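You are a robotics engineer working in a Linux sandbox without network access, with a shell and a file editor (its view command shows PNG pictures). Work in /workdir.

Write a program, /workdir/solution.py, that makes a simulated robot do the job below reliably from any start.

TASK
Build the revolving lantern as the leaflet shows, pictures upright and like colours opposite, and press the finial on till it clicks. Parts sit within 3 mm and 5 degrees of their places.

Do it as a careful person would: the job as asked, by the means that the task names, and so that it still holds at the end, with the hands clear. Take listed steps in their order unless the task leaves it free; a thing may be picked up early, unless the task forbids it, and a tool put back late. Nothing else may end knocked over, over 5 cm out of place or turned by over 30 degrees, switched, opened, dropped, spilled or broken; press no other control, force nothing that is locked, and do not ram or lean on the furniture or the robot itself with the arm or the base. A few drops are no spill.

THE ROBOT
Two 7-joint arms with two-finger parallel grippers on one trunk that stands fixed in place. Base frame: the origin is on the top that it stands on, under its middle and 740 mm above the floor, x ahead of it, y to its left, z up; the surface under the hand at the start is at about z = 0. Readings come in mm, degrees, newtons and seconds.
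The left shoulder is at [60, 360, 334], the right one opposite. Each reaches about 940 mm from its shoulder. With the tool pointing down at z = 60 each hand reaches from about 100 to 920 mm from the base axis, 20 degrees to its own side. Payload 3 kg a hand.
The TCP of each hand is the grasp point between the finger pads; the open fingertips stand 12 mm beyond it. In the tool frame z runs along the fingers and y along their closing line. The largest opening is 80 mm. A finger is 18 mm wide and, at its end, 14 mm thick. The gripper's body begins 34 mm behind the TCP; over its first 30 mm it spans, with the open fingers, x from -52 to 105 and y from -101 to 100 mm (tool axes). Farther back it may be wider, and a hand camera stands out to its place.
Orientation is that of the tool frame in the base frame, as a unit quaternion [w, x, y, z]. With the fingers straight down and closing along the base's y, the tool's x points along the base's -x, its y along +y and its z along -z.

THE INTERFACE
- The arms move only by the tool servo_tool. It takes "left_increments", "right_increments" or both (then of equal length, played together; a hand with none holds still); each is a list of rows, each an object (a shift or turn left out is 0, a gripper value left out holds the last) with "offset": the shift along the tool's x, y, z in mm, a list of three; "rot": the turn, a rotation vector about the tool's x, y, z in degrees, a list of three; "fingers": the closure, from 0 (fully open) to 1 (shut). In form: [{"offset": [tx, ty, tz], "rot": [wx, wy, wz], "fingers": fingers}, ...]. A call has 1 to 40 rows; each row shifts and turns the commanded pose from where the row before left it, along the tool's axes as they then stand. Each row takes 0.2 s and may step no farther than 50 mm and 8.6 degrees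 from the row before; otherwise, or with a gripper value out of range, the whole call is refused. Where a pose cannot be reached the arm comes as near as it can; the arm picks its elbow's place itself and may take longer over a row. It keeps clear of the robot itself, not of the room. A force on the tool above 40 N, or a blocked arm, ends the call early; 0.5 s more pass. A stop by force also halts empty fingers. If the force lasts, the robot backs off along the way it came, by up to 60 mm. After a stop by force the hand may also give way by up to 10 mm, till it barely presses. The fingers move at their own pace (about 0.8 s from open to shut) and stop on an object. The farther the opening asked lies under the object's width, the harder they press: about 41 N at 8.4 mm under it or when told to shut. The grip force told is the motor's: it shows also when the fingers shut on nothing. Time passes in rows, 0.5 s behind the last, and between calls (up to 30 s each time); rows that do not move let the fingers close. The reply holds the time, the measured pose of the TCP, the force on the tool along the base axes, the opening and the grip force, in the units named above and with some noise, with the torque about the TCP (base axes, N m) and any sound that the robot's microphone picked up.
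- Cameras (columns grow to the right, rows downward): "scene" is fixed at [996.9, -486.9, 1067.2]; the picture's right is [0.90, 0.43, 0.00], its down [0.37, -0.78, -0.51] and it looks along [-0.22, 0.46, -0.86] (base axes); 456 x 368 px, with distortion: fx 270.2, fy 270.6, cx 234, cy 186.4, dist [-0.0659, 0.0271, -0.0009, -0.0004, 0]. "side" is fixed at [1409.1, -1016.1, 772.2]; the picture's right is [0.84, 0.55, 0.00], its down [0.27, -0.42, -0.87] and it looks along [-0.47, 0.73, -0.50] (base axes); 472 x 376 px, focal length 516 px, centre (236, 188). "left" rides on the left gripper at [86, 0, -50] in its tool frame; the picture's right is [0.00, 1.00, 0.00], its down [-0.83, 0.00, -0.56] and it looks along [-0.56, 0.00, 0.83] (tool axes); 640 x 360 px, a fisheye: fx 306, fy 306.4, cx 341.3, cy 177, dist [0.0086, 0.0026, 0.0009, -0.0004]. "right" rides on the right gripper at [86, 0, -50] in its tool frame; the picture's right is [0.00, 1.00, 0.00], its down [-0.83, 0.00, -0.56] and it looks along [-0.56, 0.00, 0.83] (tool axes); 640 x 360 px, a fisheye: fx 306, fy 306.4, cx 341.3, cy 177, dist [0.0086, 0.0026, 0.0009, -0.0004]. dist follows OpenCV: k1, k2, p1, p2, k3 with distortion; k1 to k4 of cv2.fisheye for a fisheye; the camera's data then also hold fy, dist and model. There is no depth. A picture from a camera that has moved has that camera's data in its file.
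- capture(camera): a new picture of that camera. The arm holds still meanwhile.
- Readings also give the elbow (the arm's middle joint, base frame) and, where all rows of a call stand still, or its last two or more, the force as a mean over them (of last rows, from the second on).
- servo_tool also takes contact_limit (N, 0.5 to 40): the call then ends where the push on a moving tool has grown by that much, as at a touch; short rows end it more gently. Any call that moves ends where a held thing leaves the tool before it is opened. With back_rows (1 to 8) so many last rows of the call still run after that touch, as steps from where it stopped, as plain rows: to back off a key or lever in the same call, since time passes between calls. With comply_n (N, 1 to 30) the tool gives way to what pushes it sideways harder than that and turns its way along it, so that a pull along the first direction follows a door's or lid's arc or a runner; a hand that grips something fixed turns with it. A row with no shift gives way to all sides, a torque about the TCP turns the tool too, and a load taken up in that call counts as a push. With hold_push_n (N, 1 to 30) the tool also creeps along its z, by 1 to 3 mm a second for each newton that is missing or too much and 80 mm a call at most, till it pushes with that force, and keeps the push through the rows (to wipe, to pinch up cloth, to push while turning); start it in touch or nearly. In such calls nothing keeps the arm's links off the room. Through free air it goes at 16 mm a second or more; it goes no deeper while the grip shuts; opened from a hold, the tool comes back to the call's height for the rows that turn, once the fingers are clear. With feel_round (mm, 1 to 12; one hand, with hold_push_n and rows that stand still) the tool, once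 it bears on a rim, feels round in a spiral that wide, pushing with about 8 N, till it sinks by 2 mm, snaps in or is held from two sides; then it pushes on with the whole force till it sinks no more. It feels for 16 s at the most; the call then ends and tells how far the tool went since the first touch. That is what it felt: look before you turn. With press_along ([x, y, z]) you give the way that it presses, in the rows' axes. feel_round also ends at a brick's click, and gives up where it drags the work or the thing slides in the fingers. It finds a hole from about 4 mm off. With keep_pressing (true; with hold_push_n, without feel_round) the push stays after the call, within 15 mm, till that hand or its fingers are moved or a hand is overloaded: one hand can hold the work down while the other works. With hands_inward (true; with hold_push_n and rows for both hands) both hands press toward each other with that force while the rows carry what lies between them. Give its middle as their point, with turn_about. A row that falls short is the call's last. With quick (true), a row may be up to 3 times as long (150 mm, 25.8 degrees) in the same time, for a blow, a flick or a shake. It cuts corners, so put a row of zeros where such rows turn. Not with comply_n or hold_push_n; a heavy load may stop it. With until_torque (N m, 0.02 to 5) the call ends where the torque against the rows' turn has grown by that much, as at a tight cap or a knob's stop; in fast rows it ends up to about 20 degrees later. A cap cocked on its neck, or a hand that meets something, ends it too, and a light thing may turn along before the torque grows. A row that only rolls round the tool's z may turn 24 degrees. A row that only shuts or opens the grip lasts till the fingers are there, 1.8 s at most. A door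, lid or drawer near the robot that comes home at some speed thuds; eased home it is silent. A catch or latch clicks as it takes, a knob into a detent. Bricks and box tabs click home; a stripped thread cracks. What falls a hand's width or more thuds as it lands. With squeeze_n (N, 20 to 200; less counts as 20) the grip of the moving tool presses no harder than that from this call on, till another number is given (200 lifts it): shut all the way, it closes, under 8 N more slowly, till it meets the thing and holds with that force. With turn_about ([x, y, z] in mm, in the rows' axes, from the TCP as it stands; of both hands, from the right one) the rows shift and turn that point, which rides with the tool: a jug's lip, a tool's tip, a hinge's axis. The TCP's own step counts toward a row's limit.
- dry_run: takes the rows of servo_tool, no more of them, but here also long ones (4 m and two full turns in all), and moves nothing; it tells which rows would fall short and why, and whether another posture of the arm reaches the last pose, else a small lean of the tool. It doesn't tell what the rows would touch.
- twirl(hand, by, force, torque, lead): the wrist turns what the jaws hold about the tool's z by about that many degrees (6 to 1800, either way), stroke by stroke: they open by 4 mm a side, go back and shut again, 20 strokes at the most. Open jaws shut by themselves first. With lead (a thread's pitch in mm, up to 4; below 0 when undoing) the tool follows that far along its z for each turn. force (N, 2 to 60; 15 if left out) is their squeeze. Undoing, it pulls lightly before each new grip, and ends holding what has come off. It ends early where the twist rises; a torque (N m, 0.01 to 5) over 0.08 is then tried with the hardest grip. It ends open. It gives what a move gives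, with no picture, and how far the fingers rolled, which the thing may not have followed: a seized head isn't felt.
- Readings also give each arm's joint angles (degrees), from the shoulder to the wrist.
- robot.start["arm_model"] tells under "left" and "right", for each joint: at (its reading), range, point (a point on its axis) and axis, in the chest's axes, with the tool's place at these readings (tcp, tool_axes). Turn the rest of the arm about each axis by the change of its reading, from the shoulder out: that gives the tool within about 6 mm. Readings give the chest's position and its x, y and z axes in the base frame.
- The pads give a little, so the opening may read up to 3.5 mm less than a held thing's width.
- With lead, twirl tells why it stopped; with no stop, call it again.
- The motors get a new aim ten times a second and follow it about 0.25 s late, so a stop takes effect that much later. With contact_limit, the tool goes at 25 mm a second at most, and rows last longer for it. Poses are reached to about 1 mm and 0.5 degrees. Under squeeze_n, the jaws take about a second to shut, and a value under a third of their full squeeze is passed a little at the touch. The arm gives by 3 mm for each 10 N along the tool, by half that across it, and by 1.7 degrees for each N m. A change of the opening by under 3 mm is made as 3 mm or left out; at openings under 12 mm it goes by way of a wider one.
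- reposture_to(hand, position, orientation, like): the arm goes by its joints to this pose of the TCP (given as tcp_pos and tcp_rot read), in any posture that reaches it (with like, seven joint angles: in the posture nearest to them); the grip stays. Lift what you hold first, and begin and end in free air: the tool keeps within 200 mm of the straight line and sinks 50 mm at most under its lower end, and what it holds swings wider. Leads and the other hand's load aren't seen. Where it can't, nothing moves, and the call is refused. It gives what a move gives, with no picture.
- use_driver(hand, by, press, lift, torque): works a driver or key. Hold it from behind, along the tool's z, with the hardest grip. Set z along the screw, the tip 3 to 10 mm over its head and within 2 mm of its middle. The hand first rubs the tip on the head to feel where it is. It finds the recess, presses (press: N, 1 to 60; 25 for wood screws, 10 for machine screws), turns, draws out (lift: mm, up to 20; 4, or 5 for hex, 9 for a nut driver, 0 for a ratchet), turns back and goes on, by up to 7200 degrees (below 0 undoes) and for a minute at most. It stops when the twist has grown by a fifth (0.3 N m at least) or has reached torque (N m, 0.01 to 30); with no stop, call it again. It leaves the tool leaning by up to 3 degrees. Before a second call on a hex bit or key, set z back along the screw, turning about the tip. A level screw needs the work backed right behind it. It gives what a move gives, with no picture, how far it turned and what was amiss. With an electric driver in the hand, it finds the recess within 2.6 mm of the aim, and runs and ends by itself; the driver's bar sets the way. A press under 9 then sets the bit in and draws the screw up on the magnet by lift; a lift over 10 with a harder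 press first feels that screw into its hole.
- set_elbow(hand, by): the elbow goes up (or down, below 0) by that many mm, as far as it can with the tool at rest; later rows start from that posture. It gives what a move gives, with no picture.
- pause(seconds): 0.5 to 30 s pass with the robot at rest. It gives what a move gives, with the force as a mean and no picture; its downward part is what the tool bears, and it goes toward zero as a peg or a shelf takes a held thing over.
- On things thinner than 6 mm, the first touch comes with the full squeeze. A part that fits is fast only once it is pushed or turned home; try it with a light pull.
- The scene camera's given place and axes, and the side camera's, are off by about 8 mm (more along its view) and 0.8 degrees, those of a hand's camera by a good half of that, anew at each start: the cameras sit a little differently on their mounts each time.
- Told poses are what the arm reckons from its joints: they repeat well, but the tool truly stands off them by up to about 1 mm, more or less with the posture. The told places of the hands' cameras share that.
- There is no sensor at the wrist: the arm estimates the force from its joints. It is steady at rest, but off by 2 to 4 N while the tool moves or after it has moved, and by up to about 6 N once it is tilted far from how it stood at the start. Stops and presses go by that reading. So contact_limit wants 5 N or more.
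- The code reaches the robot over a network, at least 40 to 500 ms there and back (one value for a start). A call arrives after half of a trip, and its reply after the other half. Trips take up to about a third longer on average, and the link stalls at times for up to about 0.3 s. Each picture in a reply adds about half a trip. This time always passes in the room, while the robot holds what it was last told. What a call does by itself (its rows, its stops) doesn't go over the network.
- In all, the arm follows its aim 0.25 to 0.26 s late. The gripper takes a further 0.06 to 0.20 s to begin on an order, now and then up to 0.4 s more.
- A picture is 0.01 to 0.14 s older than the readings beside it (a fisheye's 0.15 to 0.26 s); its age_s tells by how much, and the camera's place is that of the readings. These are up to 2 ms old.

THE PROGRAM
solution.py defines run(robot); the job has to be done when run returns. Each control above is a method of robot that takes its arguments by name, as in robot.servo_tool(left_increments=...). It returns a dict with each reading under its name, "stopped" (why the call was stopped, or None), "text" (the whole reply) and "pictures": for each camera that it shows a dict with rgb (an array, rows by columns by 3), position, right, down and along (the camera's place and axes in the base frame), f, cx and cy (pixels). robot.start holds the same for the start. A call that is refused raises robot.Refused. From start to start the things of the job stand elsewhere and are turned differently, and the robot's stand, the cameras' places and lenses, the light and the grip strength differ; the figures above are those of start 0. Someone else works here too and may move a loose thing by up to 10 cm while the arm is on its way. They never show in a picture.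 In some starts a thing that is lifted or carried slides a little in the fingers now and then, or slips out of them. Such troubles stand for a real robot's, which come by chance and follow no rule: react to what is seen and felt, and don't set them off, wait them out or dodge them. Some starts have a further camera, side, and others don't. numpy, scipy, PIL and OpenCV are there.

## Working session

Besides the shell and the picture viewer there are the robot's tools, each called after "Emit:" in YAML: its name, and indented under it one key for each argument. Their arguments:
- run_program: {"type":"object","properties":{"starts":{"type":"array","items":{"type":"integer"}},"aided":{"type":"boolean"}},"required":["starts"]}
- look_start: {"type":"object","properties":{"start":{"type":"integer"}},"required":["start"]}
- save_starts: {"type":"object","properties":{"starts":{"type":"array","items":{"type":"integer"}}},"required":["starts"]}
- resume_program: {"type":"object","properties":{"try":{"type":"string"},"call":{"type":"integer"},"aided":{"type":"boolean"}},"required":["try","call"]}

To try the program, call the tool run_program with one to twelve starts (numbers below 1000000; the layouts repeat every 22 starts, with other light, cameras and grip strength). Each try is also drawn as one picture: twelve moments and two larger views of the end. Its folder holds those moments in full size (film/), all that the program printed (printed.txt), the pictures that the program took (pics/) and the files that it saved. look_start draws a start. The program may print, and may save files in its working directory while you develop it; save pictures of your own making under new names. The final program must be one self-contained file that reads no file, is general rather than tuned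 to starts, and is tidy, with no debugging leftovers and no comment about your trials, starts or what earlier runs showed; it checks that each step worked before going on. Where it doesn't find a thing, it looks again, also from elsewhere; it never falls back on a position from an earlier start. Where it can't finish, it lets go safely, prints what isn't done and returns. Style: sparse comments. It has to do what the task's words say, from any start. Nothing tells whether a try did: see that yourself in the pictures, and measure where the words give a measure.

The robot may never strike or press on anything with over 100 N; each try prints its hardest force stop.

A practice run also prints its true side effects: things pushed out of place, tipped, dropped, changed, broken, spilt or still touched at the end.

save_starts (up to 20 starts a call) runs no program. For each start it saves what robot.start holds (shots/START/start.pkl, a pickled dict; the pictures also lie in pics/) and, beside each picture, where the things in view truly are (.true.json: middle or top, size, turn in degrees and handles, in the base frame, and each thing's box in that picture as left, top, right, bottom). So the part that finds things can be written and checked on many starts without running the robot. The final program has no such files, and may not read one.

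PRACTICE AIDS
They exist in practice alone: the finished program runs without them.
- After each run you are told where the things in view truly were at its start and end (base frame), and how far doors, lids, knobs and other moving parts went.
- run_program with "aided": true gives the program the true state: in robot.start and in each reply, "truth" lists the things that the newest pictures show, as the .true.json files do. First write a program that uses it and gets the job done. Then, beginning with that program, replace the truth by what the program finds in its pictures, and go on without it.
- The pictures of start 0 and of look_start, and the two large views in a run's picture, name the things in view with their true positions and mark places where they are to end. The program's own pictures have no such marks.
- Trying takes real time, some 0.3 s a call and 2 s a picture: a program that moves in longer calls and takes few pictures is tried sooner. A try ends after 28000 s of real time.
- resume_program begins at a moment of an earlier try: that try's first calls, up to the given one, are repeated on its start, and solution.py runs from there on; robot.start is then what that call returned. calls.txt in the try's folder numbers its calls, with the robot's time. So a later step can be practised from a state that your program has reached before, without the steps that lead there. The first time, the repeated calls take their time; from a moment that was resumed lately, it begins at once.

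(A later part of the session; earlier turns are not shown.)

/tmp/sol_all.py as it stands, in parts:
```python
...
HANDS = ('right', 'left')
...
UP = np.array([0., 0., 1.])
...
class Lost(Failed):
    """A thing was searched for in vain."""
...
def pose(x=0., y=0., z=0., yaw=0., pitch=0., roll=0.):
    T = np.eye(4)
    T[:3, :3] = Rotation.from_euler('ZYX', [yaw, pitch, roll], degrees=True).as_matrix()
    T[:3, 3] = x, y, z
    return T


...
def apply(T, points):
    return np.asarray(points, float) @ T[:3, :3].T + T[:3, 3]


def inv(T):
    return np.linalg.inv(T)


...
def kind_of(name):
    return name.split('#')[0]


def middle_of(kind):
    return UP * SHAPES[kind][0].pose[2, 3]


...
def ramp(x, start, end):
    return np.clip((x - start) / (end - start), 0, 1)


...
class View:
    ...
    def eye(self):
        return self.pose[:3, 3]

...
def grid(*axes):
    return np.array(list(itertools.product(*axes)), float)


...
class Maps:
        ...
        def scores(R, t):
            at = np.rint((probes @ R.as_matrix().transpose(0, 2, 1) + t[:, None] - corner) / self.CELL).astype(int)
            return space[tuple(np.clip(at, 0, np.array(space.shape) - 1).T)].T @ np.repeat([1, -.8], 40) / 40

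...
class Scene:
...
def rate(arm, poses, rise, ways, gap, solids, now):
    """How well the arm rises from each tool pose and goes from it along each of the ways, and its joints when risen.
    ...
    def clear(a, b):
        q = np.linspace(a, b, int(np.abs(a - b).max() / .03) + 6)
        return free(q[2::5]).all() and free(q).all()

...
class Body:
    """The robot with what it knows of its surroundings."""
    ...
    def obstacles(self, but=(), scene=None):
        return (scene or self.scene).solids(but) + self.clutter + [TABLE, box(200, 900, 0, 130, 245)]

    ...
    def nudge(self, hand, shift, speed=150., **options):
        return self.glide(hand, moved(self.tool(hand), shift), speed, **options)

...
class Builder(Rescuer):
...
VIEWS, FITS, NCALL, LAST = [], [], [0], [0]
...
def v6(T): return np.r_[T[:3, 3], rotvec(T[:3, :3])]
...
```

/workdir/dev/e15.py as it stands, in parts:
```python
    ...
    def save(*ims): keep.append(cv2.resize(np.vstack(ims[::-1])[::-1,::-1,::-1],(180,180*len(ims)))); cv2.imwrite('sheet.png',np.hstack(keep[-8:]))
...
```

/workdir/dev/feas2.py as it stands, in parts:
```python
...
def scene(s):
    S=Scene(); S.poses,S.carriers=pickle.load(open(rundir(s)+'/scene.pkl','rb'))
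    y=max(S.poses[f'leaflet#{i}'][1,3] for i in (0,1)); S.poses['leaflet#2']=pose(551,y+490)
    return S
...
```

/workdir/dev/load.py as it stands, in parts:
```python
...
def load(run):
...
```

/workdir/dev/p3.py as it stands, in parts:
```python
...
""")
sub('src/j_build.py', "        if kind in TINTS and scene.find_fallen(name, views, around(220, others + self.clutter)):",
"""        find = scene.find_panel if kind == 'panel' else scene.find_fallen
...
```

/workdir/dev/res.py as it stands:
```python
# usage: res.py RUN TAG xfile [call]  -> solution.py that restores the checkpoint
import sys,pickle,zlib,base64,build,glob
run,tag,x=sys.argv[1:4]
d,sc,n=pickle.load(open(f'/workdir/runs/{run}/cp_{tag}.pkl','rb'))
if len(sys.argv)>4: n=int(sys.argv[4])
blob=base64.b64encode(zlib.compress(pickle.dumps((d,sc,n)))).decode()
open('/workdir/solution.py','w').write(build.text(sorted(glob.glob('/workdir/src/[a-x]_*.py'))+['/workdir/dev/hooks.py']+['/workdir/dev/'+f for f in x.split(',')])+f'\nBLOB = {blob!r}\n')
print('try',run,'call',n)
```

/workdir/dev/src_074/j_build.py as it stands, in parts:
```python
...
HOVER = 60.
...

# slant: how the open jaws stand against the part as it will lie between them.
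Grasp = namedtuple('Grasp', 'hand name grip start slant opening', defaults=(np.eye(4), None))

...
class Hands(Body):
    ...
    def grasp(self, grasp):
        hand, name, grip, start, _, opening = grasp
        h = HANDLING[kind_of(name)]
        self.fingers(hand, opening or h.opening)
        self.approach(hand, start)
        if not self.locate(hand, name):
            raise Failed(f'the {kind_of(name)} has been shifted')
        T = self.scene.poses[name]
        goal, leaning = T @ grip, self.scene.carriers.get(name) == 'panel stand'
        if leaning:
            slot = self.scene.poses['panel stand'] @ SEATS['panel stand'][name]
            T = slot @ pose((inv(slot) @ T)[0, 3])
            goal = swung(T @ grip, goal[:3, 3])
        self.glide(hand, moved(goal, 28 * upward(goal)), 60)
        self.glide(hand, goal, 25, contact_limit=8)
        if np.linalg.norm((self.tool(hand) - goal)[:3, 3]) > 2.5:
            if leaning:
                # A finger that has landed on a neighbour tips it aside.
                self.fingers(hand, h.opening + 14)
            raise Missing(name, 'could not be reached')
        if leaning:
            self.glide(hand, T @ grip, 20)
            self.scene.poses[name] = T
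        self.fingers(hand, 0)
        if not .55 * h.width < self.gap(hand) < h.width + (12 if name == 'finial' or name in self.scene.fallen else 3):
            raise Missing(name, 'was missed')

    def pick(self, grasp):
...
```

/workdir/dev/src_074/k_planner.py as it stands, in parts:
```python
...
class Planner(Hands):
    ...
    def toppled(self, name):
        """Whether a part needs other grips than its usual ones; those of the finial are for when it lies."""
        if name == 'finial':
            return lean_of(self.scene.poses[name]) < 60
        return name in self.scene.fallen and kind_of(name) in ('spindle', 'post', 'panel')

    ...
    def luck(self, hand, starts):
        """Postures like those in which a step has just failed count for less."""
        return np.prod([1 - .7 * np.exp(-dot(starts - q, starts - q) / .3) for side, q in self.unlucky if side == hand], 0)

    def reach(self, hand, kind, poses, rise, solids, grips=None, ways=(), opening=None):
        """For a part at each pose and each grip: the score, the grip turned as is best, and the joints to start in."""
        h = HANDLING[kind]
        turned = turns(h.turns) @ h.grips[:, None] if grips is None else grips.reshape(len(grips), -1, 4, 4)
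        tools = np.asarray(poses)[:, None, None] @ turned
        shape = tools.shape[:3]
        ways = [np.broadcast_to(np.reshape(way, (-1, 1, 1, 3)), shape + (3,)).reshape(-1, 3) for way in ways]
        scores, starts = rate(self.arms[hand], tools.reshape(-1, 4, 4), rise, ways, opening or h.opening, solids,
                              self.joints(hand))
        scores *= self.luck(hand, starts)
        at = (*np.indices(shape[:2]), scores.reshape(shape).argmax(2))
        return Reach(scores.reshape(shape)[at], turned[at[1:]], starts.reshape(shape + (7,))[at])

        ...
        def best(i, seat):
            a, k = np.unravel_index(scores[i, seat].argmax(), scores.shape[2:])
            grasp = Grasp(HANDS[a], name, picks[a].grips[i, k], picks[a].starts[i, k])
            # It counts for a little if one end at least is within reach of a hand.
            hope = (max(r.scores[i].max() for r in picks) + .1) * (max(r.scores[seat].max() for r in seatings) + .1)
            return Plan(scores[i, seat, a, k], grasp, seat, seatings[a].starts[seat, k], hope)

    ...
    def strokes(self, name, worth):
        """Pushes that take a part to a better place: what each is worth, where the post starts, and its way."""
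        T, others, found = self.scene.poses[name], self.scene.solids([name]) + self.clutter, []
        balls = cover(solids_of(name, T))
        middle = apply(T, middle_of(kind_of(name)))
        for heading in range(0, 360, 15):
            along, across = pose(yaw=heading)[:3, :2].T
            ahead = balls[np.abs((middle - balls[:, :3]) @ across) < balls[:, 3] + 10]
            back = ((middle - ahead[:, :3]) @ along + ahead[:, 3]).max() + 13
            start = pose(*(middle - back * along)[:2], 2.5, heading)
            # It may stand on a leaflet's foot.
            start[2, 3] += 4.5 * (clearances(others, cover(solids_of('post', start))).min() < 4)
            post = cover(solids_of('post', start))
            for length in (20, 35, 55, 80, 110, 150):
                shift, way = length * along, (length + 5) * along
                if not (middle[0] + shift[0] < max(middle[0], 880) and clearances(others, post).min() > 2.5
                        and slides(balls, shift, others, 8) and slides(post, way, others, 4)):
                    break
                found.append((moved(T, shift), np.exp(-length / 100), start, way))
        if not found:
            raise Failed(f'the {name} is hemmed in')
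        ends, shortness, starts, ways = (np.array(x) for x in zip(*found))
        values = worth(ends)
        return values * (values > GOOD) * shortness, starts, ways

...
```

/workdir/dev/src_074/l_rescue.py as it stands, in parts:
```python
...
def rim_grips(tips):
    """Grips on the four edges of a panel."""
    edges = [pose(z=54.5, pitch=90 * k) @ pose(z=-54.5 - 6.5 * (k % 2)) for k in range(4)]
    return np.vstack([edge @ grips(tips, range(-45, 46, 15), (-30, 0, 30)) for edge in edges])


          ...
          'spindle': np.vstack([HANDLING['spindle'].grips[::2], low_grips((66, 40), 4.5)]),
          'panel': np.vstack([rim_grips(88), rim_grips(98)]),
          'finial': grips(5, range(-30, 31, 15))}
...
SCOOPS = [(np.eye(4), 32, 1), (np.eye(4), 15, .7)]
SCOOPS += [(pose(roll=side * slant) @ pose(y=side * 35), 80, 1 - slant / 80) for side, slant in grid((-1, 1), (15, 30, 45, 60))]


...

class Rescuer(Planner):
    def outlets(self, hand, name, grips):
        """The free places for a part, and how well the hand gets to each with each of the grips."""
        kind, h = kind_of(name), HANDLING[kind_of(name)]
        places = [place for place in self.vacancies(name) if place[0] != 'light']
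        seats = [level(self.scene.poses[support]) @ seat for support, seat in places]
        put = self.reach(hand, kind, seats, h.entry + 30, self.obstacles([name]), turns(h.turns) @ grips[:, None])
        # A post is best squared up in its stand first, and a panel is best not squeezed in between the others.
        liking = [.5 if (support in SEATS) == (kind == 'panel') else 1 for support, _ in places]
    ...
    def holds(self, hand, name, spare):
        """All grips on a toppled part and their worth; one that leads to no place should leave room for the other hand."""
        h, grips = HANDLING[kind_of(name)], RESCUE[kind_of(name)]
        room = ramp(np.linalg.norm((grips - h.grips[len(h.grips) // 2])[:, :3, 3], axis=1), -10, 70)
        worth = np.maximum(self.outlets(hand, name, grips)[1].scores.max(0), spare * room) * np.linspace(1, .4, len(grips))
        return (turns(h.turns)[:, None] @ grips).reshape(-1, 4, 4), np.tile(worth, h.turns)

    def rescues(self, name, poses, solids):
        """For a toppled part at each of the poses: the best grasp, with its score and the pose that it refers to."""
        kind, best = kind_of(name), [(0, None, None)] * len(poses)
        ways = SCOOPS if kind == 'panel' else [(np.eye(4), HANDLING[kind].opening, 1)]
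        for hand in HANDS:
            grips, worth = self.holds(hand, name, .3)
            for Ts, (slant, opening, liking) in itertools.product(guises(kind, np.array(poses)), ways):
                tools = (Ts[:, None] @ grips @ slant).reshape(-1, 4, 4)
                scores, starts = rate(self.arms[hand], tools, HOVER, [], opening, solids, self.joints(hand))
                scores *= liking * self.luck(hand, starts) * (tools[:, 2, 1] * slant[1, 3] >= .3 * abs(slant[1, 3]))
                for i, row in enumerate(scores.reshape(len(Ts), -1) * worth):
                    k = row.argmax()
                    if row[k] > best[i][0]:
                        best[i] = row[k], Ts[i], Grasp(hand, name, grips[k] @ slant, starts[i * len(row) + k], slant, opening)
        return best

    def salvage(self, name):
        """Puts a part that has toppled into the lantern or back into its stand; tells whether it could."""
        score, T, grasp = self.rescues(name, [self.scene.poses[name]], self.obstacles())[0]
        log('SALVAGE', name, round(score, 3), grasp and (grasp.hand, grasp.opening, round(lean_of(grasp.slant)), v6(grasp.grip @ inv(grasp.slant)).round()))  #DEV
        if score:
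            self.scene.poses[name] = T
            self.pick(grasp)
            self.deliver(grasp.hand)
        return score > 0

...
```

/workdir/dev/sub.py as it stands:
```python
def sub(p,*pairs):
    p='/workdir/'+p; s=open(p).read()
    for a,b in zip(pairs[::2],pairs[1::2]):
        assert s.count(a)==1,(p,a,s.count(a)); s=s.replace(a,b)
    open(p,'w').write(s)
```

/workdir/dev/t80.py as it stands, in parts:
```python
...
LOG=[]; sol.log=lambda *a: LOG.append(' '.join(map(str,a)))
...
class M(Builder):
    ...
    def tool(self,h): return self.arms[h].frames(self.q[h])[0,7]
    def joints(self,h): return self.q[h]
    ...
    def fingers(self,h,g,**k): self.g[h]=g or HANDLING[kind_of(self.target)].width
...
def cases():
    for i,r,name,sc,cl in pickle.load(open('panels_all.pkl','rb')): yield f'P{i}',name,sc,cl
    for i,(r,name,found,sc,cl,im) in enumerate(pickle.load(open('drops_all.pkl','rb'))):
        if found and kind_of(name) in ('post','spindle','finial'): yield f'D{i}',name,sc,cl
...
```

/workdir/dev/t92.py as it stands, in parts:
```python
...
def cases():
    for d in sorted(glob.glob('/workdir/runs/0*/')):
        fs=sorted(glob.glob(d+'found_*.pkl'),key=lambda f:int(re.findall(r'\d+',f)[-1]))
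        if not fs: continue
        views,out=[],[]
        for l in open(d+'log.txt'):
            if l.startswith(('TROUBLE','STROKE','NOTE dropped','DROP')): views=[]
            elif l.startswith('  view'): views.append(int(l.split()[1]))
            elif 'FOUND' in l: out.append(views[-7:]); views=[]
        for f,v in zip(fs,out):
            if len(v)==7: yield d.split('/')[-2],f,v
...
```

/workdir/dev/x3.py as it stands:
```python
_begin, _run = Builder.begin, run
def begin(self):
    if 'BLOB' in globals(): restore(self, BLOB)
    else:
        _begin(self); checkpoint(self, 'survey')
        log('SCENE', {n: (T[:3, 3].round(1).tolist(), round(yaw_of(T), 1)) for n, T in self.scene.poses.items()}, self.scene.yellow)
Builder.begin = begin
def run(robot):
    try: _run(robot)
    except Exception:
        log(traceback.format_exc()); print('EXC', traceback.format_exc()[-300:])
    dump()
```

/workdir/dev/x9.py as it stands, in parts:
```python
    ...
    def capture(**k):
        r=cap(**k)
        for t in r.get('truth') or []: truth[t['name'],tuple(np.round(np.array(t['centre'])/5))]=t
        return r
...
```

```bash
cd /workdir; PYTHONPATH=dev python -c "
from sub import sub
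sub('src/f_mounts.py','np.arange(-10, 10.1, .7)','np.arange(-5, 5.1, .5)')"; for r in 074_start10 074_start4 074_start6; do echo $r; grep -nE "SALV|TROUBLE|FOUND|INSPECT|OUTLET|HANDOVER|RAKE|STROKE|== seek" runs/$r/log.txt | cut -c1-170; done; cat dev/t80.py; cat src/c_parts.py | sed -n 1,83p
```

```text
074_start10
75:RAKE finial 0.16619741702421226 ('right', 'post#0') 3
96:STROKE 0.22550052366021847 0.21693121974699234 [ 922.62 -236.21    2.5 ] [-24.15  -6.47   0.  ]
128:NOTE FOUND finial [ 878. -244.   10.] z [ 0.48  0.82 -0.31] y [-0.86  0.51  0.  ] None
129:== seek84 call 83 t 154.4
1076:TROUBLE the panel was dropped on purpose
1519:NOTE FOUND panel#0 [825. 215.  54.] z [-0.02 -0.    1.  ] y [0.99 0.16 0.02] None
1520:== seek448 call 447 t 770.1
1521:SALVAGE panel#0 0.877 ('left', 32, 0, array([-30.,   0., 100., 180.,   0.,   0.]))
1586:   INSPECT 0.95 [-0.2 -0.  -0.9  0.1 -0.5  0.3]
1587:OUTLET left base 0.97
1708:TROUBLE the panel was dropped on purpose
1995:NOTE FOUND panel#3 [651. -51.  63.] z [ 0.53 -0.85 -0.  ] y [ 0.8   0.5  -0.33] None
1996:== seek533 call 532 t 958.9
1997:SALVAGE panel#3 0.643 ('right', 32, 0, array([  0.,   0., 103.,   0., 150.,  -0.]))
2067:   INSPECT 0.91 [ 1.   0.1  0.6  0.  -1.1 -0.1]
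2068:OUTLET right base 0.96
2186:TROUBLE the panel could not be reached
2234:NOTE FOUND panel#1 [813. 436.  62.] z [-0.06 -0.01  1.  ] y [-0.97 -0.22 -0.06] panel stand
2235:== seek606 call 605 t 1102.4
2273:TROUBLE the panel was dropped on purpose
2510:NOTE FOUND panel#1 [762.  19.  14.] z [-0.41 -0.91  0.1 ] y [0.21 0.01 0.98] None
2511:== seek654 call 653 t 1192.4
2512:SALVAGE panel#1 0 None
2546:TROUBLE the panel slipped out of the fingers
2591:NOTE FOUND panel#2 [777. 426.  63.] z [-0.02 -0.    1.  ] y [-0.97 -0.22 -0.02] panel stand
2592:== seek676 call 675 t 1238.2
2593:SALVAGE panel#1 0 None
2634:TROUBLE the panel was dropped on purpose
2876:NOTE FOUND panel#2 [927.  48.   2.] z [0.81 0.59 0.01] y [ 0.   -0.02  1.  ] None
2877:== seek725 call 724 t 1334.2
2878:SALVAGE panel#1 0 None
2879:SALVAGE panel#2 0 None
2880:TROUBLE the panel#1 is hemmed in
2883:SALVAGE panel#1 0 None
2884:SALVAGE panel#2 0 None
2885:TROUBLE the panel#1 is hemmed in
2888:SALVAGE panel#1 0 None
2889:SALVAGE panel#2 0 None
2890:TROUBLE the panel#1 is hemmed in
2893:SALVAGE panel#1 0 None
2894:SALVAGE panel#2 0 None
2895:TROUBLE the panel#1 is hemmed in
074_start4
915:TROUBLE the panel was dropped on purpose
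1379:NOTE FOUND panel#0 [766. 100.  20.] z [ 0.6  -0.78 -0.18] y [ 0.25 -0.03  0.97] None
1380:== seek389 call 388 t 646.9
1381:SALVAGE panel#0 0.03 ('left', 80, 45, array([-49.,  -0.,  84., 127.,   0., 127.]))
1406:TROUBLE the panel was missed
1866:NOTE FOUND panel#0 [783. 111.  17.] z [ 0.69 -0.7  -0.15] y [ 0.2  -0.02  0.98] None
1867:== seek430 call 429 t 777.5
1868:SALVAGE panel#0 0.02 ('left', 80, 60, array([-49.,   0.,  85.,   0.,  90.,  -0.]))
1893:TROUBLE the panel was missed
2356:NOTE FOUND panel#0 [798. 127.  15.] z [ 0.77 -0.62 -0.16] y [ 0.19 -0.01  0.98] None
2357:== seek472 call 471 t 911.8
2358:SALVAGE panel#0 0 None
2400:TROUBLE the panel was dropped on purpose
2864:NOTE FOUND panel#3 [752. 227.  24.] z [0.8  0.59 0.03] y [ 0.02 -0.07  1.  ] None
2865:== seek523 call 522 t 1048.1
2866:SALVAGE panel#0 0 None
2867:SALVAGE panel#3 0 None
2907:TROUBLE the panel was dropped on purpose
3382:NOTE FOUND panel#1 [810. 344. 132.] z [0. 0. 1.] y [-0.99 -0.14  0.  ] None
3383:== seek569 call 568 t 1172.8
074_start6
184:TROUBLE the finial slipped out of the fingers
204:NOTE FOUND finial [791. -17.  10.] z [ 0.68 -0.64 -0.35] y [0.69 0.73 0.  ] None
205:== seek89 call 88 t 165.4
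308:TROUBLE the finial slipped out of the fingers
344:NOTE FOUND finial [603. -45.  10.] z [-0.11  0.92 -0.39] y [-0.99 -0.13 -0.  ] None
345:== seek117 call 116 t 219.2
443:TROUBLE the finial has been shifted
539:TROUBLE the finial has been shifted
766:TROUBLE the base is not where it was
787:NOTE FOUND base [562.  59.   9.] z [-0.  0.  1.] y [-0.88  0.47 -0.  ] None
788:== seek187 call 186 t 351.6
1602:TROUBLE the panel was dropped on purpose
2043:NOTE FOUND panel#0 [814. 301.  54.] z [-0.  0.  1.] y [ 0.75 -0.66  0.  ] None
2044:== seek515 call 514 t 846.2
2045:SALVAGE panel#0 0.918 ('left', 32, 0, array([  30.,   -0.,  100.,   -0., -180.,   -0.]))
2071:TROUBLE the panel slipped out of the fingers
2530:NOTE FOUND panel#0 [864. 266.   1.] z [ 0.69  0.72 -0.01] y [-0.   -0.01 -1.  ] None
2531:== seek558 call 557 t 979.8
2532:SALVAGE panel#0 0 None
2570:TROUBLE the panel was dropped on purpose
2661:NOTE FOUND panel#3 [748. 438.  62.] z [0.06 0.01 1.  ] y [-0.98 -0.16  0.06] panel stand
2662:== seek585 call 584 t 1041.1
2663:SALVAGE panel#0 0 None
2780:SALVAGE panel#0 0 None
2822:TROUBLE the panel was dropped on purpose
3150:NOTE FOUND panel#2 [656. 165.  12.] z [0.55 0.81 0.2 ] y [ 0.12  0.17 -0.98] None
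3151:== seek672 call 671 t 1201.6
3152:SALVAGE panel#0 0 None
3153:SALVAGE panel#2 0.041 ('left', 80, 60, array([  52.,    0.,   85., -156.,   -0.,   90.]))
3180:TROUBLE the panel was missed
3508:NOTE FOUND panel#2 [631. 169.   4.] z [0.51 0.86 0.01] y [ 0.01  0.01 -1.  ] None
3509:== seek717 call 716 t 1314.2
3510:SALVAGE panel#0 0 None
3511:SALVAGE panel#2 0 None
3548:TROUBLE the panel was dropped on purpose
3784:NOTE FOUND panel#1 [752. 342.  19.] z [-1.   -0.02 -0.  ] y [-0.    0.02  1.  ] None
3785:== seek761 call 760 t 1419.4
3786:SALVAGE panel#0 0 None
3787:SALVAGE panel#1 0.037 ('left', 80, 60, array([  51.,    0.,   25., -110.,   -0.,  143.]))
3850:   INSPECT 0.79 [  6.6   0.9   3.    2.9 -14.4   0.5]
3851:OUTLET left panel stand 0.0
3852:HANDOVER 0.931 [  0.   0. 102.   0. 165.  -0.]
3904:   INSPECT 0.82 [ 0.1 -0.1 -0.4 -0.5  0.6 -1. ]
3905:OUTLET right base 0.92
3986:SALVAGE panel#0 0 None
3987:SALVAGE panel#2 0 None
3988:RAKE panel#0 0 None None
# offline rescue on the cached scenes
import build,sys
build.load('/workdir/dev/hooks.py')
from sol import *
import sol,time,pickle
LOG=[]; sol.log=lambda *a: LOG.append(' '.join(map(str,a)))
class Rob:
    class Refused(Exception): pass
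class M(Builder):
    def __init__(self,sc,clutter):
        r=Rob(); r.start=pickle.load(open('/workdir/shots/0/start.pkl','rb')); super().__init__(r); self.scene.__dict__.update(sc)
        self.clutter=[Solid(*c) for c in clutter]; self.q={h:self.posture(h,*PARKING) for h in HANDS}; self.g=dict.fromkeys(HANDS,80.)
    def tool(self,h): return self.arms[h].frames(self.q[h])[0,7]
    def joints(self,h): return self.q[h]
    def gap(self,h): return self.g[h]
    def call(self,control,**k):
        if control=='reposture_to': self.q[k['hand']]=self.arms[k['hand']].from_readings(k['like'])
    def glide(self,h,T,*a,**k):
        q=self.arms[h].follow(self.q[h][None],T[None],6)[0]
        if np.isnan(q[0]): LOG.append(f'SHORTFALL {h} {T[:3,3]}'); raise Failed('falls short')
        self.q[h]=q
    def fingers(self,h,g,**k): self.g[h]=g or HANDLING[kind_of(self.target)].width
    def locate(self,*a): return True
    def inspect(self,hand):
        self.approach(hand, self.posture(hand, MEETING, 0, 0, 0))
        self.travel(OTHER[hand], self.posture(OTHER[hand], MEETING + [0, -190, 70], 90, 35, 180))
    def insert(self,*a): LOG.append('IN')
def cases():
    for i,r,name,sc,cl in pickle.load(open('panels_all.pkl','rb')): yield f'P{i}',name,sc,cl
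    for i,(r,name,found,sc,cl,im) in enumerate(pickle.load(open('drops_all.pkl','rb'))):
        if found and kind_of(name) in ('post','spindle','finial'): yield f'D{i}',name,sc,cl
if __name__=='__main__':
  for n,(tag,name,sc,cl) in enumerate(cases()):
    if sys.argv[1] in '01' and n%2!=int(sys.argv[1]) or sys.argv[1] not in '01' and tag not in sys.argv: continue
    b=M(sc,cl); b.target=name; LOG.clear(); t=time.time(); T=b.scene.poses[name]
    try: r=b.toppled(name) and b.salvage(name)
    except Failed as e: r=repr(e)
    print(tag,name,apply(T,middle_of(kind_of(name))).round(),'n' if 'panel' in name else 'z',round(np.degrees(np.arccos(abs(T[2,1 if 'panel' in name else 2])))),r,f'{time.time()-t:.0f}s',' | '.join(l.replace('array','') for l in LOG if not l.startswith('ROUTE') or ' 25 ' not in l),flush=True)


# ---------------------------------------------------------------- parts

def box(hx, hy, z0, z1, x=0., y=0., paint=None):
    return Solid('box', pose(x, y, (z0 + z1) / 2), np.array([hx, hy, (z1 - z0) / 2]), paint)


def rod(r, z0, z1, paint=None):
    return box(r, r, z0, z1, paint=paint)._replace(form='rod')


def ball(r, z, paint=None):
    return box(r, r, z - r, z + r, paint=paint)._replace(form='ball')


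def slope(x0, z0, x1, z1, half_width, paint=None):
    T = pose((x0 + x1) / 2, 0, (z0 + z1) / 2, pitch=np.degrees(np.arctan2(x1 - x0, z1 - z0)))
    return Solid('box', T, np.array([2, half_width, np.hypot(x1 - x0, z1 - z0) / 2]), paint)


CORNERS = ((53, 53), (-53, 53), (-53, -53), (53, -53))
POST_SLOTS = (-40, 0, 40, 80)
PANEL_SLOTS = (-55.5, -18.5, 18.5, 55.5)

# A part has its origin in the middle of its lowest face; the outlines of painted solids are looked for.
SHAPES = {
    'base': [box(70, 70, 0, 18, paint='lacquer'), rod(24.5, 18, 21.8, 'lacquer'), rod(24.5, 21.8, 22, 'gold')]
    + [box(4.5, 4.5, 18, 18.05, x, y, 'dark') for x, y in CORNERS],
    'light': [rod(20, 0, 16.5), rod(20, 16.5, 18, 'ivory'), rod(3.3, 18, 18.05, 'dark')],
    'spindle': [rod(3, 0, 81, 'wood'), rod(7, 12, 27, 'wood')],
    'drum': [rod(34, 0, 54), rod(33, 54, 54.1, 'fan'), rod(7, 54, 72, 'red')],
    'post': [box(4, 4, 5, 127, paint='wood'), box(3, 3, 1, 131, paint='vague'), box(2, 2, 0, 132, paint='wood'),
             box(7.8, 7.8, 11, 121, paint='wood')],
    'panel': [box(48, 2, 0, 109, paint='print'), box(48, 2, 108.9, 109.05, paint='red')],
    'frame': [box(70, 16.85, 0, 12, 0, s, 'lacquer') for s in (-53.15, 53.15)]
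    + [box(16.85, 70, 0, 12, s, 0, 'lacquer') for s in (-53.15, 53.15)]
    + [box(4.8, 4.8, 12, 12.05, x, y, 'dark') for x, y in CORNERS],
    'roof': [box(35, 35, 0, 10), box(63, 63, 10, 12.8, paint='green'), box(50, 50, 12, 19, paint='vague'),
             box(31, 31, 19, 29, paint='vague'), box(15, 15, 29, 37, paint='vague'),
             box(13, 13, 35.5, 53, paint='maroon'), rod(2.9, 53, 59, 'gold'), rod(2.9, 59, 61, 'vague')],
    'finial': [ball(9.9, 9.95, 'wood'), ball(6.6, 21.3, 'wood'), ball(3, 26, 'wood'), rod(9.3, 0, 3.4, 'wood'),
               rod(10.2, 2.4, 10, 'wood')],
    'post stand': [box(100, 30, 0, 18, paint='wood')],
    'panel stand': [box(45, 75, 0, 26, paint='wood')],
    'unknown': [box(260, 1200, 0, 270, 700)],
    'leaflet': [slope(95, 1, -55, 264, 210, 'paper'), box(96, 210, 0, 4, paint='paper')]
    + [box(80 - .357 * z, 3, z, z + 52, -14 - .214 * z, y) for z in range(0, 209, 52) for y in (-126, 126)],
}
# Flat marks that are looked for as well.
MARKS = {'panel': [mark for y in (-2, 2) for s in (-1, 1) for mark in (
             box(0, 0, 5.2, 103.8, 40.7 * s, y, 'line'), box(40.7, 0, *[54.5 + 49.3 * s] * 2, 0, y, 'line'))],
         'roof': [mark for a in (-13, 13) for b in (-6.1, 0, 6.1) for mark in (
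             box(.05, 1.2, 39.1, 49.1, a, b, 'slit'), box(1.2, .05, 39.1, 49.1, b, a, 'slit'))],
         'finial': [rod(3.2, -.05, 0, 'black')]}
LOOKS = {kind: shape + MARKS.get(kind, []) for kind, shape in SHAPES.items()}
# A wooden part that has fallen may lie on wood.
STRAY = {kind: [s._replace(paint='timber') if s.paint == 'wood' else s for s in shape] for kind, shape in LOOKS.items()}


def kind_of(name):
    return name.split('#')[0]


def middle_of(kind):
    return UP * SHAPES[kind][0].pose[2, 3]


def footing(kind, T):
    """The level frame in the middle of a part that is pitched over."""
    return pose(*apply(T, middle_of(kind)), np.degrees(np.arctan2(-T[0, 1], T[1, 1])))


def upended(kind, T):
    return T @ pose(*2 * middle_of(kind), roll=180)


def placed(T, solids):
    return [s._replace(pose=T @ s.pose) for s in solids]


def solids_of(name, T):
    return placed(T, SHAPES[kind_of(name)])
```

```bash
cd /workdir; cat > /tmp/e.py <<'E'
from sub import sub
sub('src/l_rescue.py',
"'panel': np.vstack([rim_grips(88), rim_grips(98)]),", "'panel': np.vstack([rim_grips(tips) for tips in (88, 98, 102)]),",
'''SCOOPS += [(pose(roll=side * slant) @ pose(y=side * 35), 80, 1 - slant / 80) for side, slant in grid((-1, 1), (15, 30, 45, 60))]
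''',
'''SCOOPS += [(pose(roll=side * slant) @ pose(y=side * 35), 80, 1 - slant / 90)
           for side, slant in grid((-1, 1), (15, 30, 38, 45, 52, 60))]
''',
'''class Rescuer(Planner):''',
'''def heave(tools, grips, slant):
    """The way on which the lower finger lifts a panel's edge till the panel can lie along the pads."""
    corners = grid((-48, 48), [0], (0, 109), [1]).T
    now, then = ((T[..., 2, :] @ corners).min(-1) for T in (tools @ inv(grips @ slant), tools @ inv(grips)))
    ahead = tools[..., :3, 1] * np.sign(slant[1, 3]) * [1, 1, 0]
    return (np.maximum(now - then, 0) + 8)[..., None] * (UP + ahead) + 10 * tools[..., :3, 2]


class Rescuer(Planner):''',
'''        for hand in HANDS:
            grips, worth = self.holds(hand, name, .3)
''',
'''        for hand in HANDS:
            arm, now, (grips, worth) = self.arms[hand], self.joints(hand), self.holds(hand, name, .3)
''',
'''                scores, starts = rate(self.arms[hand], tools, HOVER, [], opening, solids, self.joints(hand))
                scores *= liking * self.luck(hand, starts) * (tools[:, 2, 1] * slant[1, 3] >= .3 * abs(slant[1, 3]))
                for i, row in enumerate(scores.reshape(len(Ts), -1) * worth):
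                    k = row.argmax()
                    if row[k] > best[i][0]:
                        best[i] = row[k], Ts[i], Grasp(hand, name, grips[k] @ slant, starts[i * len(row) + k], slant, opening)
''',
'''                scores, starts = rate(arm, tools, HOVER, [], opening, solids, now)
                lifts, free = np.zeros((len(tools), 3)), scores > 0
                if slant[1, 3] and free.any():
                    lifts = heave(tools.reshape(len(Ts), -1, 4, 4), grips, slant).reshape(-1, 3)
                    scores[free] *= rate(arm, tools[free], HOVER, [lifts[free]], opening, self.obstacles([name]), now)[0] > 0
                    # A steep pad pushes the panel away.
                    scores *= ramp(tools[:, 2, 1] * np.sign(slant[1, 3]), .25, .65)
                for i, row in enumerate((scores * liking * self.luck(hand, starts)).reshape(len(Ts), -1) * worth):
                    k, at = row.argmax(), i * len(row) + row.argmax()
                    if row[k] > best[i][0]:
                        best[i] = row[k], Ts[i], Grasp(hand, name, grips[k] @ slant, starts[at], slant, opening, lifts[at])
''',
"v6(grasp.grip @ inv(grasp.slant)).round()))", "v6(grasp.grip @ inv(grasp.slant)).round(), grasp.lift.round(), (T @ grasp.grip)[2, 1].round(2)))")
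sub('src/j_build.py',
'''# slant: how the open jaws stand against the part as it will lie between them.
Grasp = namedtuple('Grasp', 'hand name grip start slant opening', defaults=(np.eye(4), None))''',
'''# slant: how the open jaws stand against the part as it will lie between them; lift: their way before they shut.
Grasp = namedtuple('Grasp', 'hand name grip start slant opening lift', defaults=(np.eye(4), None, 0 * UP))''',
"hand, name, grip, start, _, opening = grasp", "hand, name, grip, start, _, opening, lift = grasp",
'''            self.scene.poses[name] = T
        self.fingers(hand, 0)''',
'''            self.scene.poses[name] = T
        if lift.any():
            self.nudge(hand, lift, 25, contact_limit=8)
            self.scene.poses[name] = self.tool(hand) @ inv(grip)
        self.fingers(hand, 0)''')
sub('src/k_planner.py', "grips=None, ways=(), opening=None):", "grips=None, ways=()):",
'''rise, ways, opening or h.opening, solids,
                              self.joints(hand))''', "rise, ways, h.opening, solids, self.joints(hand))",
"f'the {name} is hemmed in'", "f'the {kind_of(name)} is hemmed in'")
E
PYTHONPATH=dev python /tmp/e.py; grep -n "opening=" src/*; cd dev; cat > t96.py <<'E'
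# offline rescue on found_*.pkl scenes
import sys; A=sys.argv[1:]; sys.argv=['x','none']
from t80 import *
import glob,re
fs=[f for d in sorted(glob.glob('/workdir/runs/0*/')) for f in sorted(glob.glob(d+'found_*.pkl'),key=lambda f:int(re.findall(r'\d+',f)[-1]))]
cs=[(f.split('/')[-2]+'/'+f.split('_')[-1][:-4],)+pickle.load(open(f,'rb')) for f in fs]+list(cases())
cs=[c for c in cs if kind_of(c[1]) in A[1] and c[1] in c[2].get('fallen',[c[1]])]
for tag,name,sc,cl in cs[int(A[0])::2]:
    b=M(sc,cl); b.target=name; LOG.clear(); t=time.time(); T=b.scene.poses[name]
    try: r=b.toppled(name) and b.salvage(name)
    except Failed as e: r=repr(e)
    top=max(apply(T,grid((-48,48),[0],(0,109)))[:,2]) if 'panel' in name else 0
    print(tag,name,apply(T,middle_of(kind_of(name))).round(),'top',round(top),round(np.degrees(np.arccos(abs(T[2,1 if 'panel' in name else 2])))),r,f'{time.time()-t:.0f}s',' | '.join(l.replace('array','') for l in LOG if not l.startswith('ROUTE')),flush=True)
E
export OMP_NUM_THREADS=1 OPENBLAS_NUM_THREADS=1; timeout 570 python t96.py 0 panel > /tmp/a.txt 2>&1 & timeout 570 python t96.py 1 panel > /tmp/b.txt 2>&1; wait; cat /tmp/a.txt /tmp/b.txt | sort | cut -c1-260
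```

```text
src/l_rescue.py:120:                    best = scores[k] * worth[k], q, in_hand, Grasp(other, load.name, grips[k], starts[k], opening=opening)
073_start131/590 panel#0 [856. 111.   1.] top 2 1 False 1s SALVAGE panel#0 0 None
073_start131/639 panel#3 [730.  -1. 129.] top 129 1 True 5s SALVAGE panel#3 0.121 ('right', 80, 38, ([-52.,   0.,  25.,  -0.,  60.,  -0.]), ([ 40., -18.,  52.]), np.float64(0.8)) | OUTLET right panel stand 0.0 | HANDOVER 0.943 [   0.    0.  102. -178.   -0.   
073_start131/716 panel#3 [601. -18.   2.] top 2 1 False 1s SALVAGE panel#3 0 None
074_start10/448 panel#0 [825. 215.  54.] top 109 89 True 1s SALVAGE panel#0 0.908 ('left', 32, 0, ([  0.,   0., 102.,   0., 165.,  -0.]), ([0., 0., 0.]), np.float64(0.02)) | OUTLET left base 0.98 | IN
074_start10/533 panel#3 [651. -51.  63.] top 108 71 True 1s SALVAGE panel#3 0.647 ('right', 32, 0, ([  0.,   0., 103.,   0., 150.,  -0.]), ([0., 0., 0.]), np.float64(-0.33)) | OUTLET right base 0.95 | IN
074_start10/654 panel#1 [762.  19.  14.] top 29 12 False 0s SALVAGE panel#1 0 None
074_start10/725 panel#2 [927.  48.   2.] top 3 1 False 0s SALVAGE panel#2 0 None
074_start4/389 panel#0 [766. 100.  20.] top 38 15 True 3s SALVAGE panel#0 0.039 ('left', 80, 45, ([-49.,  -0.,  84., 127.,   0., 127.]), ([39., 26., 42.]), np.float64(-0.56)) | OUTLET left panel stand 0.0 | HANDOVER 0.95 [   0.    0.  102. -178.   -0.   23.] |
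074_start4/430 panel#0 [783. 111.  17.] top 31 12 True 4s SALVAGE panel#0 0.008 ('left', 80, 52, ([-49.,   0.,  85.,   0.,  90.,  -0.]), ([43., 38., 52.]), np.float64(0.5)) | OUTLET left panel stand 0.0 | HANDOVER 0.95 [   0.    0.  102. -178.   -0.   23.] | O
074_start4/472 panel#0 [798. 127.  15.] top 29 11 False 1s SALVAGE panel#0 0 None
074_start4/523 panel#3 [752. 227.  24.] top 29 4 False 1s SALVAGE panel#3 0 None
074_start6/515 panel#0 [814. 301.  54.] top 109 90 True 1s SALVAGE panel#0 0.905 ('left', 32, 0, ([  30.,   -0.,  100.,   -0., -180.,   -0.]), ([0., 0., 0.]), np.float64(0.0)) | OUTLET left base 0.98 | IN
074_start6/558 panel#0 [864. 266.   1.] top 2 1 False 1s SALVAGE panel#0 0 None
074_start6/672 panel#2 [656. 165.  12.] top 24 12 True 1s SALVAGE panel#2 0.035 ('left', 80, 52, ([  52.,   -0.,   84.,   -0., -135.,   -0.]), ([-76., -20.,  76.]), np.float64(-0.49)) | OUTLET left panel stand 0.38 | IN
074_start6/717 panel#2 [631. 169.   4.] top 5 1 False 0s SALVAGE panel#2 0 None
074_start6/761 panel#1 [752. 342.  19.] top 20 1 True 3s SALVAGE panel#1 0.049 ('left', 80, 52, ([  51.,   -0.,   25., -110.,   -0.,  143.]), ([-19.,  66.,  71.]), np.float64(-0.6)) | OUTLET left panel stand 0.0 | HANDOVER 0.94 [  0.   0. 102.   0. 165.  -0.] 
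P0 panel#3 [794.  97.  20.] top 22 1 True 2s SALVAGE panel#3 0.054 ('left', 80, 52, ([ 30.,  -0.,  -4., -69.,  -0., 166.]), ([-23., -75.,  84.]), np.float64(-0.62)) | OUTLET left panel stand 0.0 | HANDOVER 0.94 [  0.   0. 102.   0. 165.  -0.] | OUTLET right ba
P1 panel#2 [766.  69.  65.] top 107 50 True 5s SALVAGE panel#2 0.128 ('right', 32, 0, ([-56.,   0.,  55.,  -0., 135.,  -0.]), ([0., 0., 0.]), np.float64(0.64)) | OUTLET right panel stand 0.0 | HANDOVER 0.935 [   0.    0.  102. -178.   -0.   23.] | OUTLET left 
P10 panel#1 [827. 216.  13.] top 23 10 True 3s SALVAGE panel#1 0.017 ('left', 80, 60, ([ 52.,  -0.,  24.,  -0., -45.,  -0.]), ([ 68., -63.,  88.]), np.float64(0.39)) | OUTLET left panel stand 0.0 | HANDOVER 0.947 [  0.   0. 102.   0. 165.  -0.] | OUTLET right 
P11 panel#3 [722.  68.  42.] top 84 47 False 1s SALVAGE panel#3 0 None
P12 panel#2 [628. 103.   5.] top 7 2 False 0s SALVAGE panel#2 0 None
P13 panel#3 [749. 298.  68.] top 128 85 True 0s SALVAGE panel#3 0.906 ('left', 32, 0, ([  30.,   -0.,  100.,   -0., -180.,   -0.]), ([0., 0., 0.]), np.float64(-0.09)) | OUTLET left base 0.94 | IN
P14 panel#1 [ 518. -146.    2.] top 3 2 False 0s SALVAGE panel#1 0 None
P2 panel#1 [837. 131.  18.] top 34 14 False 0s SALVAGE panel#1 0 None
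P3 panel#0 [846. 335.  18.] top 35 15 False 0s SALVAGE panel#0 0 None
P4 panel#2 [766. 121.  16.] top 31 18 True 4s SALVAGE panel#2 0.019 ('left', 80, 60, ([-30.,   0.,  -1.,  -0.,  -0., 180.]), ([ 75., -13.,  73.]), np.float64(0.47)) | OUTLET left panel stand 0.0 | HANDOVER 0.918 [  0.   0. 100. 180.   0.   0.] | OUTLET right b
P5 panel#2 [657. -54.  51.] top 104 75 True 1s SALVAGE panel#2 0.899 ('right', 32, 0, ([  30.,   -0.,  100.,   -0., -180.,   -0.]), ([0., 0., 0.]), np.float64(0.27)) | OUTLET right base 0.97 | IN
P6 panel#1 [657.   3.   5.] top 6 1 False 1s SALVAGE panel#1 0 None
P7 panel#3 [ 510. -182.   11.] top 23 11 False 1s SALVAGE panel#3 0 None
P8 panel#0 [865. 120.   0.] top 1 1 False 0s SALVAGE panel#0 0 None
P9 panel#0 [764. 112.  21.] top 24 2 True 4s SALVAGE panel#0 0.031 ('left', 80, 60, ([-51.,   0.,  54., 110.,   0., 143.]), ([73., 16., 74.]), np.float64(0.53)) | OUTLET left panel stand 0.0 | HANDOVER 0.947 [   0.    0.  102. -178.   -0.   23.] | OUTLET right
```

```bash
cd /workdir/dev; cat > x19.py <<'E'
_salvage = Builder.salvage
def salvage(self, name):
    r = _salvage(self, name)
    if r: raise Lost('the test is over')
    return r
Builder.salvage = salvage
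_nudge = Body.nudge
def nudge(self, hand, shift, *a, **k):
    r = _nudge(self, hand, shift, *a, **k)
    if k.get('contact_limit') == 8 or self.loads[hand]: self.robot.capture(camera='scene'); self.robot.capture(camera=hand); NCALL[0] += 2
    return r
Body.nudge = nudge
E
python res.py 074_start4 seek389 x3.py,x19.py
```

```text
try 074_start4 call 388
```

Emit:
resume_program:
  try: "074_start4"
  call: 388

```text
start 4: the program ran to its end; ended at 1026 s after 197 calls; force stops 0; side effects: none; picture: runs/078_start4/film.png
truly, at the start (base frame, mm): lantern base middle [573.0, -8.0, 11.0], turned -100.0 degrees; lantern light middle [824.0, -20.0, 9.0], turned -155.0 degrees; spindle middle [731.0, 84.0, 47.0], turned 83.0 degrees; paper drum middle [854.0, 73.0, 36.0], turned 127.0 degrees; grooved post middle [736.0, 124.0, 73.0], turned 83.0 degrees; grooved post middle [741.0, 164.0, 73.0], turned 83.0 degrees; grooved post middle [745.0, 203.0, 73.0], turned 83.0 degrees; grooved post middle [750.0, 243.0, 73.0], turned 83.0 degrees; yellow lantern panel middle [823.0, 345.0, 63.0], turned 97.0 degrees; pink lantern panel middle [790.0, 341.0, 63.0], turned 97.0 degrees; yellow lantern panel middle [752.0, 336.0, 63.0], turned 97.0 degrees; pink lantern panel middle [714.0, 331.0, 63.0], turned 97.0 degrees; top frame middle [828.0, -411.0, 17.0], turned -92.0 degrees; lantern roof middle [788.0, -222.0, 31.0], turned 60.0 degrees; finial middle [716.0, -29.0, 9.0], turned -152.0 degrees; gift box leaflet middle [551.0, 770.0, 133.0], turned 90.0 degrees
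truly, at the end (base frame, mm): lantern base middle [574.0, -7.0, 11.0], turned -100.0 degrees; lantern light middle [574.0, -7.0, 27.0], turned -90.0 degrees; spindle middle [574.0, -7.0, 65.0], turned 110.0 degrees; paper drum middle [574.0, -7.0, 87.0], turned 12.0 degrees; grooved post middle [530.0, 54.0, 73.0], turned -10.0 degrees; grooved post middle [512.0, -51.0, 73.0], turned -10.0 degrees; grooved post middle [635.0, 36.0, 73.0], turned -10.0 degrees; grooved post middle [617.0, -69.0, 73.0], turned -10.0 degrees; yellow lantern panel middle [797.0, 116.0, 14.0], turned 36.0 degrees; pink lantern panel middle [521.0, 2.0, 73.0], turned -100.0 degrees; yellow lantern panel middle [566.0, -60.0, 73.0], turned -10.0 degrees; pink lantern panel middle [626.0, -16.0, 73.0], turned 81.0 degrees; top frame middle [828.0, -411.0, 17.0], turned -92.0 degrees; lantern roof middle [788.0, -222.0, 31.0], turned 60.0 degrees; finial middle [716.0, -29.0, 9.0], turned -152.0 degrees; lantern leaflet middle [549.0, -423.0, 133.0], turned 90.0 degrees
Not finished, since the panel lies where it cannot be taken. Not built in: panel, frame, roof, finial.
```

```bash
cd /workdir; grep -v "  fit " runs/078_start4/log.txt | head -40 | cut -c1-200; ls runs/078_start4/pics | grep png | head -20
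```

```text
FINIAL 0.95 0.82
SALVAGE panel#0 0.039 ('left', 80, 45, array([-49.,  -0.,  84., 127.,   0., 127.]), array([39., 26., 42.]), np.float64(-0.56))
  [389 649.7] servo l  p[719.8 480.2 379.9] F[-1.5 -0.5 -0.4] M[ 0.13 -0.16 -0.16] g79.9  
ROUTE left 25 2
  [390 652.0] repos l  p[768.3 165.5 186.4] F[ 0.9 -2.4  0.7] M[0.24 0.2  0.15] g79.9  
  [391 653.4] repos l  p[742.9  42.8  92.2] F[-0.1 -0.6  1.2] M[0.12 0.01 0.05] g79.9  
  [392 654.5] pause l  p[742.8  42.8  92. ] F[-0.1 -0.4  1.1] M[ 0.11 -0.01  0.02] g79.9  
  view 0 left
  [394 656.9] servo l  p[758.7  54.1  64.8] F[-1.3 -1.8  0.7] M[ 0.23 -0.1   0.02] g79.9  
  [395 659.1] servo l {'contact_limit': 8} p[772.3  62.1  42.1] F[-1.3 -0.3  2.4] M[-0.08 -0.07 -0.03] g79.8 stopped in row 6 (left hand): the force on the tool changed by as much as w 
  [396 662.4] servo l {'contact_limit': 8} p[811.   87.   83.7] F[ 0.1 -1.5  1. ] M[ 0.1  -0.12  0.05] g79.9  
  [399 664.3] servo l  p[811.   87.   83.5] F[ 0.  -1.6  0.8] M[ 0.11 -0.13  0.05] g0.0  
TROUBLE the panel was missed
  [400 665.3] servo l  p[810.9  87.   83.4] F[ 0.1 -1.6  0.8] M[ 0.11 -0.14  0.06] g12.0  
  [401 667.4] servo l  p[811.3  86.7 134.5] F[ 0.2 -1.   1.8] M[-0.03  0.18  0.  ] g12.0  
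  [402 668.5] pause l  p[811.2  86.6 134.1] F[ 0.3 -1.1  2. ] M[-0.04  0.19 -0.01] g12.0  
  view 1 left
ROUTE left 25 1
  [404 670.5] repos l  p[787.9  67.8 213.9] F[ 0.2 -0.6 -0.2] M[0.07 0.04 0.01] g12.0  
  [405 672.1] repos l  p[789.7 110.5 340.1] F[-0.8  0.6  0.2] M[ 0.01 -0.16 -0.22] g12.0  
  [406 673.2] pause l  p[789.8 110.4 339.9] F[-0.8  0.5  0.1] M[ 0.01 -0.16 -0.22] g12.0  
  view 2 left
ROUTE left 25 1
  [408 675.4] repos l  p[759.4 135.9 357.7] F[-0.3 -1.6 -0.6] M[ 0.27 -0.21 -0.21] g12.0  
  [409 677.2] repos l  p[719.3 160.  380. ] F[-0.3 -0.6  0.5] M[ 0.08 -0.01 -0.14] g12.0  
  [410 678.4] pause l  p[719.5 160.  379.6] F[-0.9 -0.8  0.7] M[ 0.08 -0.01 -0.1 ] g12.0  
  view 3 left
ROUTE left 25 1
  [412 688.7] repos l  p[713.2 173.8 383.1] F[-1.9 -1.6 -0.4] M[ 0.14 -0.22 -0.13] g12.0  
  [413 690.8] repos l  p[706.9 187.2 386.4] F[-0.8  0.2 -0.2] M[ 0.03 -0.19 -0.14] g12.0  
  [414 692.9] repos l  p[700.2 200.  389.4] F[-1.7 -1.7  0.4] M[ 0.13 -0.26 -0.13] g12.0  
  [415 694.1] pause l  p[700.3 200.2 389.3] F[-1.7 -1.9  0.6] M[ 0.16 -0.28 -0.11] g12.0  
  view 4 left
ROUTE left 25 1
  [417 705.4] repos l  p[715.9 268.8 386.8] F[ 0.6 -0.7  0.6] M[ 0.2  -0.02 -0.18] g12.0  
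  [418 707.4] repos l  p[725.  338.9 384.4] F[-1.  -0.8 -1.2] M[ 0.09 -0.33 -0.19] g12.0  
  [419 709.4] repos l  p[726.3 409.5 382.7] F[-1.3 -0.8 -0.4] M[ 0.24 -0.1  -0.1 ] g12.0  
  [420 711.4] repos l  p[720.1 479.8 379.3] F[-1.3 -0.7  0.8] M[ 0.17 -0.17 -0.19] g12.0  
  [421 712.6] pause l  p[720.  479.6 379.4] F[-1.3 -0.7  0.7] M[ 0.16 -0.17 -0.19] g12.0  
  view 5 left
441_left.png
445_scene.png
446_left.png
451_left.png
455_left.png
459_left.png
464_left.png
471_left.png
475_left.png
481_right.png
489_left.png
495_scene.png
496_left.png
498_scene.png
499_left.png
508_left.png
509_right.png
512_left.png
513_right.png
518_scene.png
```

```bash
cd /workdir; python - <<'E'
from PIL import Image
n=['441_left','446_left','451_left']
ims=[Image.open(f'runs/078_start4/pics/{x}.png') for x in n]+[Image.open('runs/078_start4/pics/445_scene.png').crop((150,120,350,232)).resize((640,360),Image.BICUBIC)]
W=Image.new('RGB',(640*2,360*2))
for i,m in enumerate(ims): W.paste(m,(i%2*640,i//2*360))
W.save('view/m.png')
E
grep "  fit " runs/078_start4/log.txt | head -3; grep -n "^395\|^396" -A3 runs/078_start4/text.txt | cut -c1-300 | head
```

```text
  fit 0 lantern v[0] share 0.74 d[-0.74  0.24 -0.65  0.7  -0.51  0.29] at [733.51 142.69  27.86] yaw 39.7 lean 99.4
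  fit 1 lantern v[0] share 0.55 d[ 1.83  0.1  -0.51 -1.36 -0.13 -0.22] at [733.98 140.38  29.46] yaw 39.5 lean 98.5
  fit 2 lantern v[0] share 0.74 d[-2.1   0.33  0.39  2.56 -1.19  0.68] at [733.38 143.97  27.14] yaw 39.8 lean 100.0
102:395 time_s: 659.1
103-left_tcp_pos: [772.3, 62.1, 42.1]
104-left_tcp_rot: [-0.305, 0.843, -0.439, 0.06]
105-left_ft_force: [-1.3, -0.3, 2.4]
--
123:396 time_s: 662.4
124-left_tcp_pos: [811.0, 87.0, 83.7]
125-left_tcp_rot: [-0.305, 0.843, -0.439, 0.06]
126-left_ft_force: [0.1, -1.5, 1.0]
```

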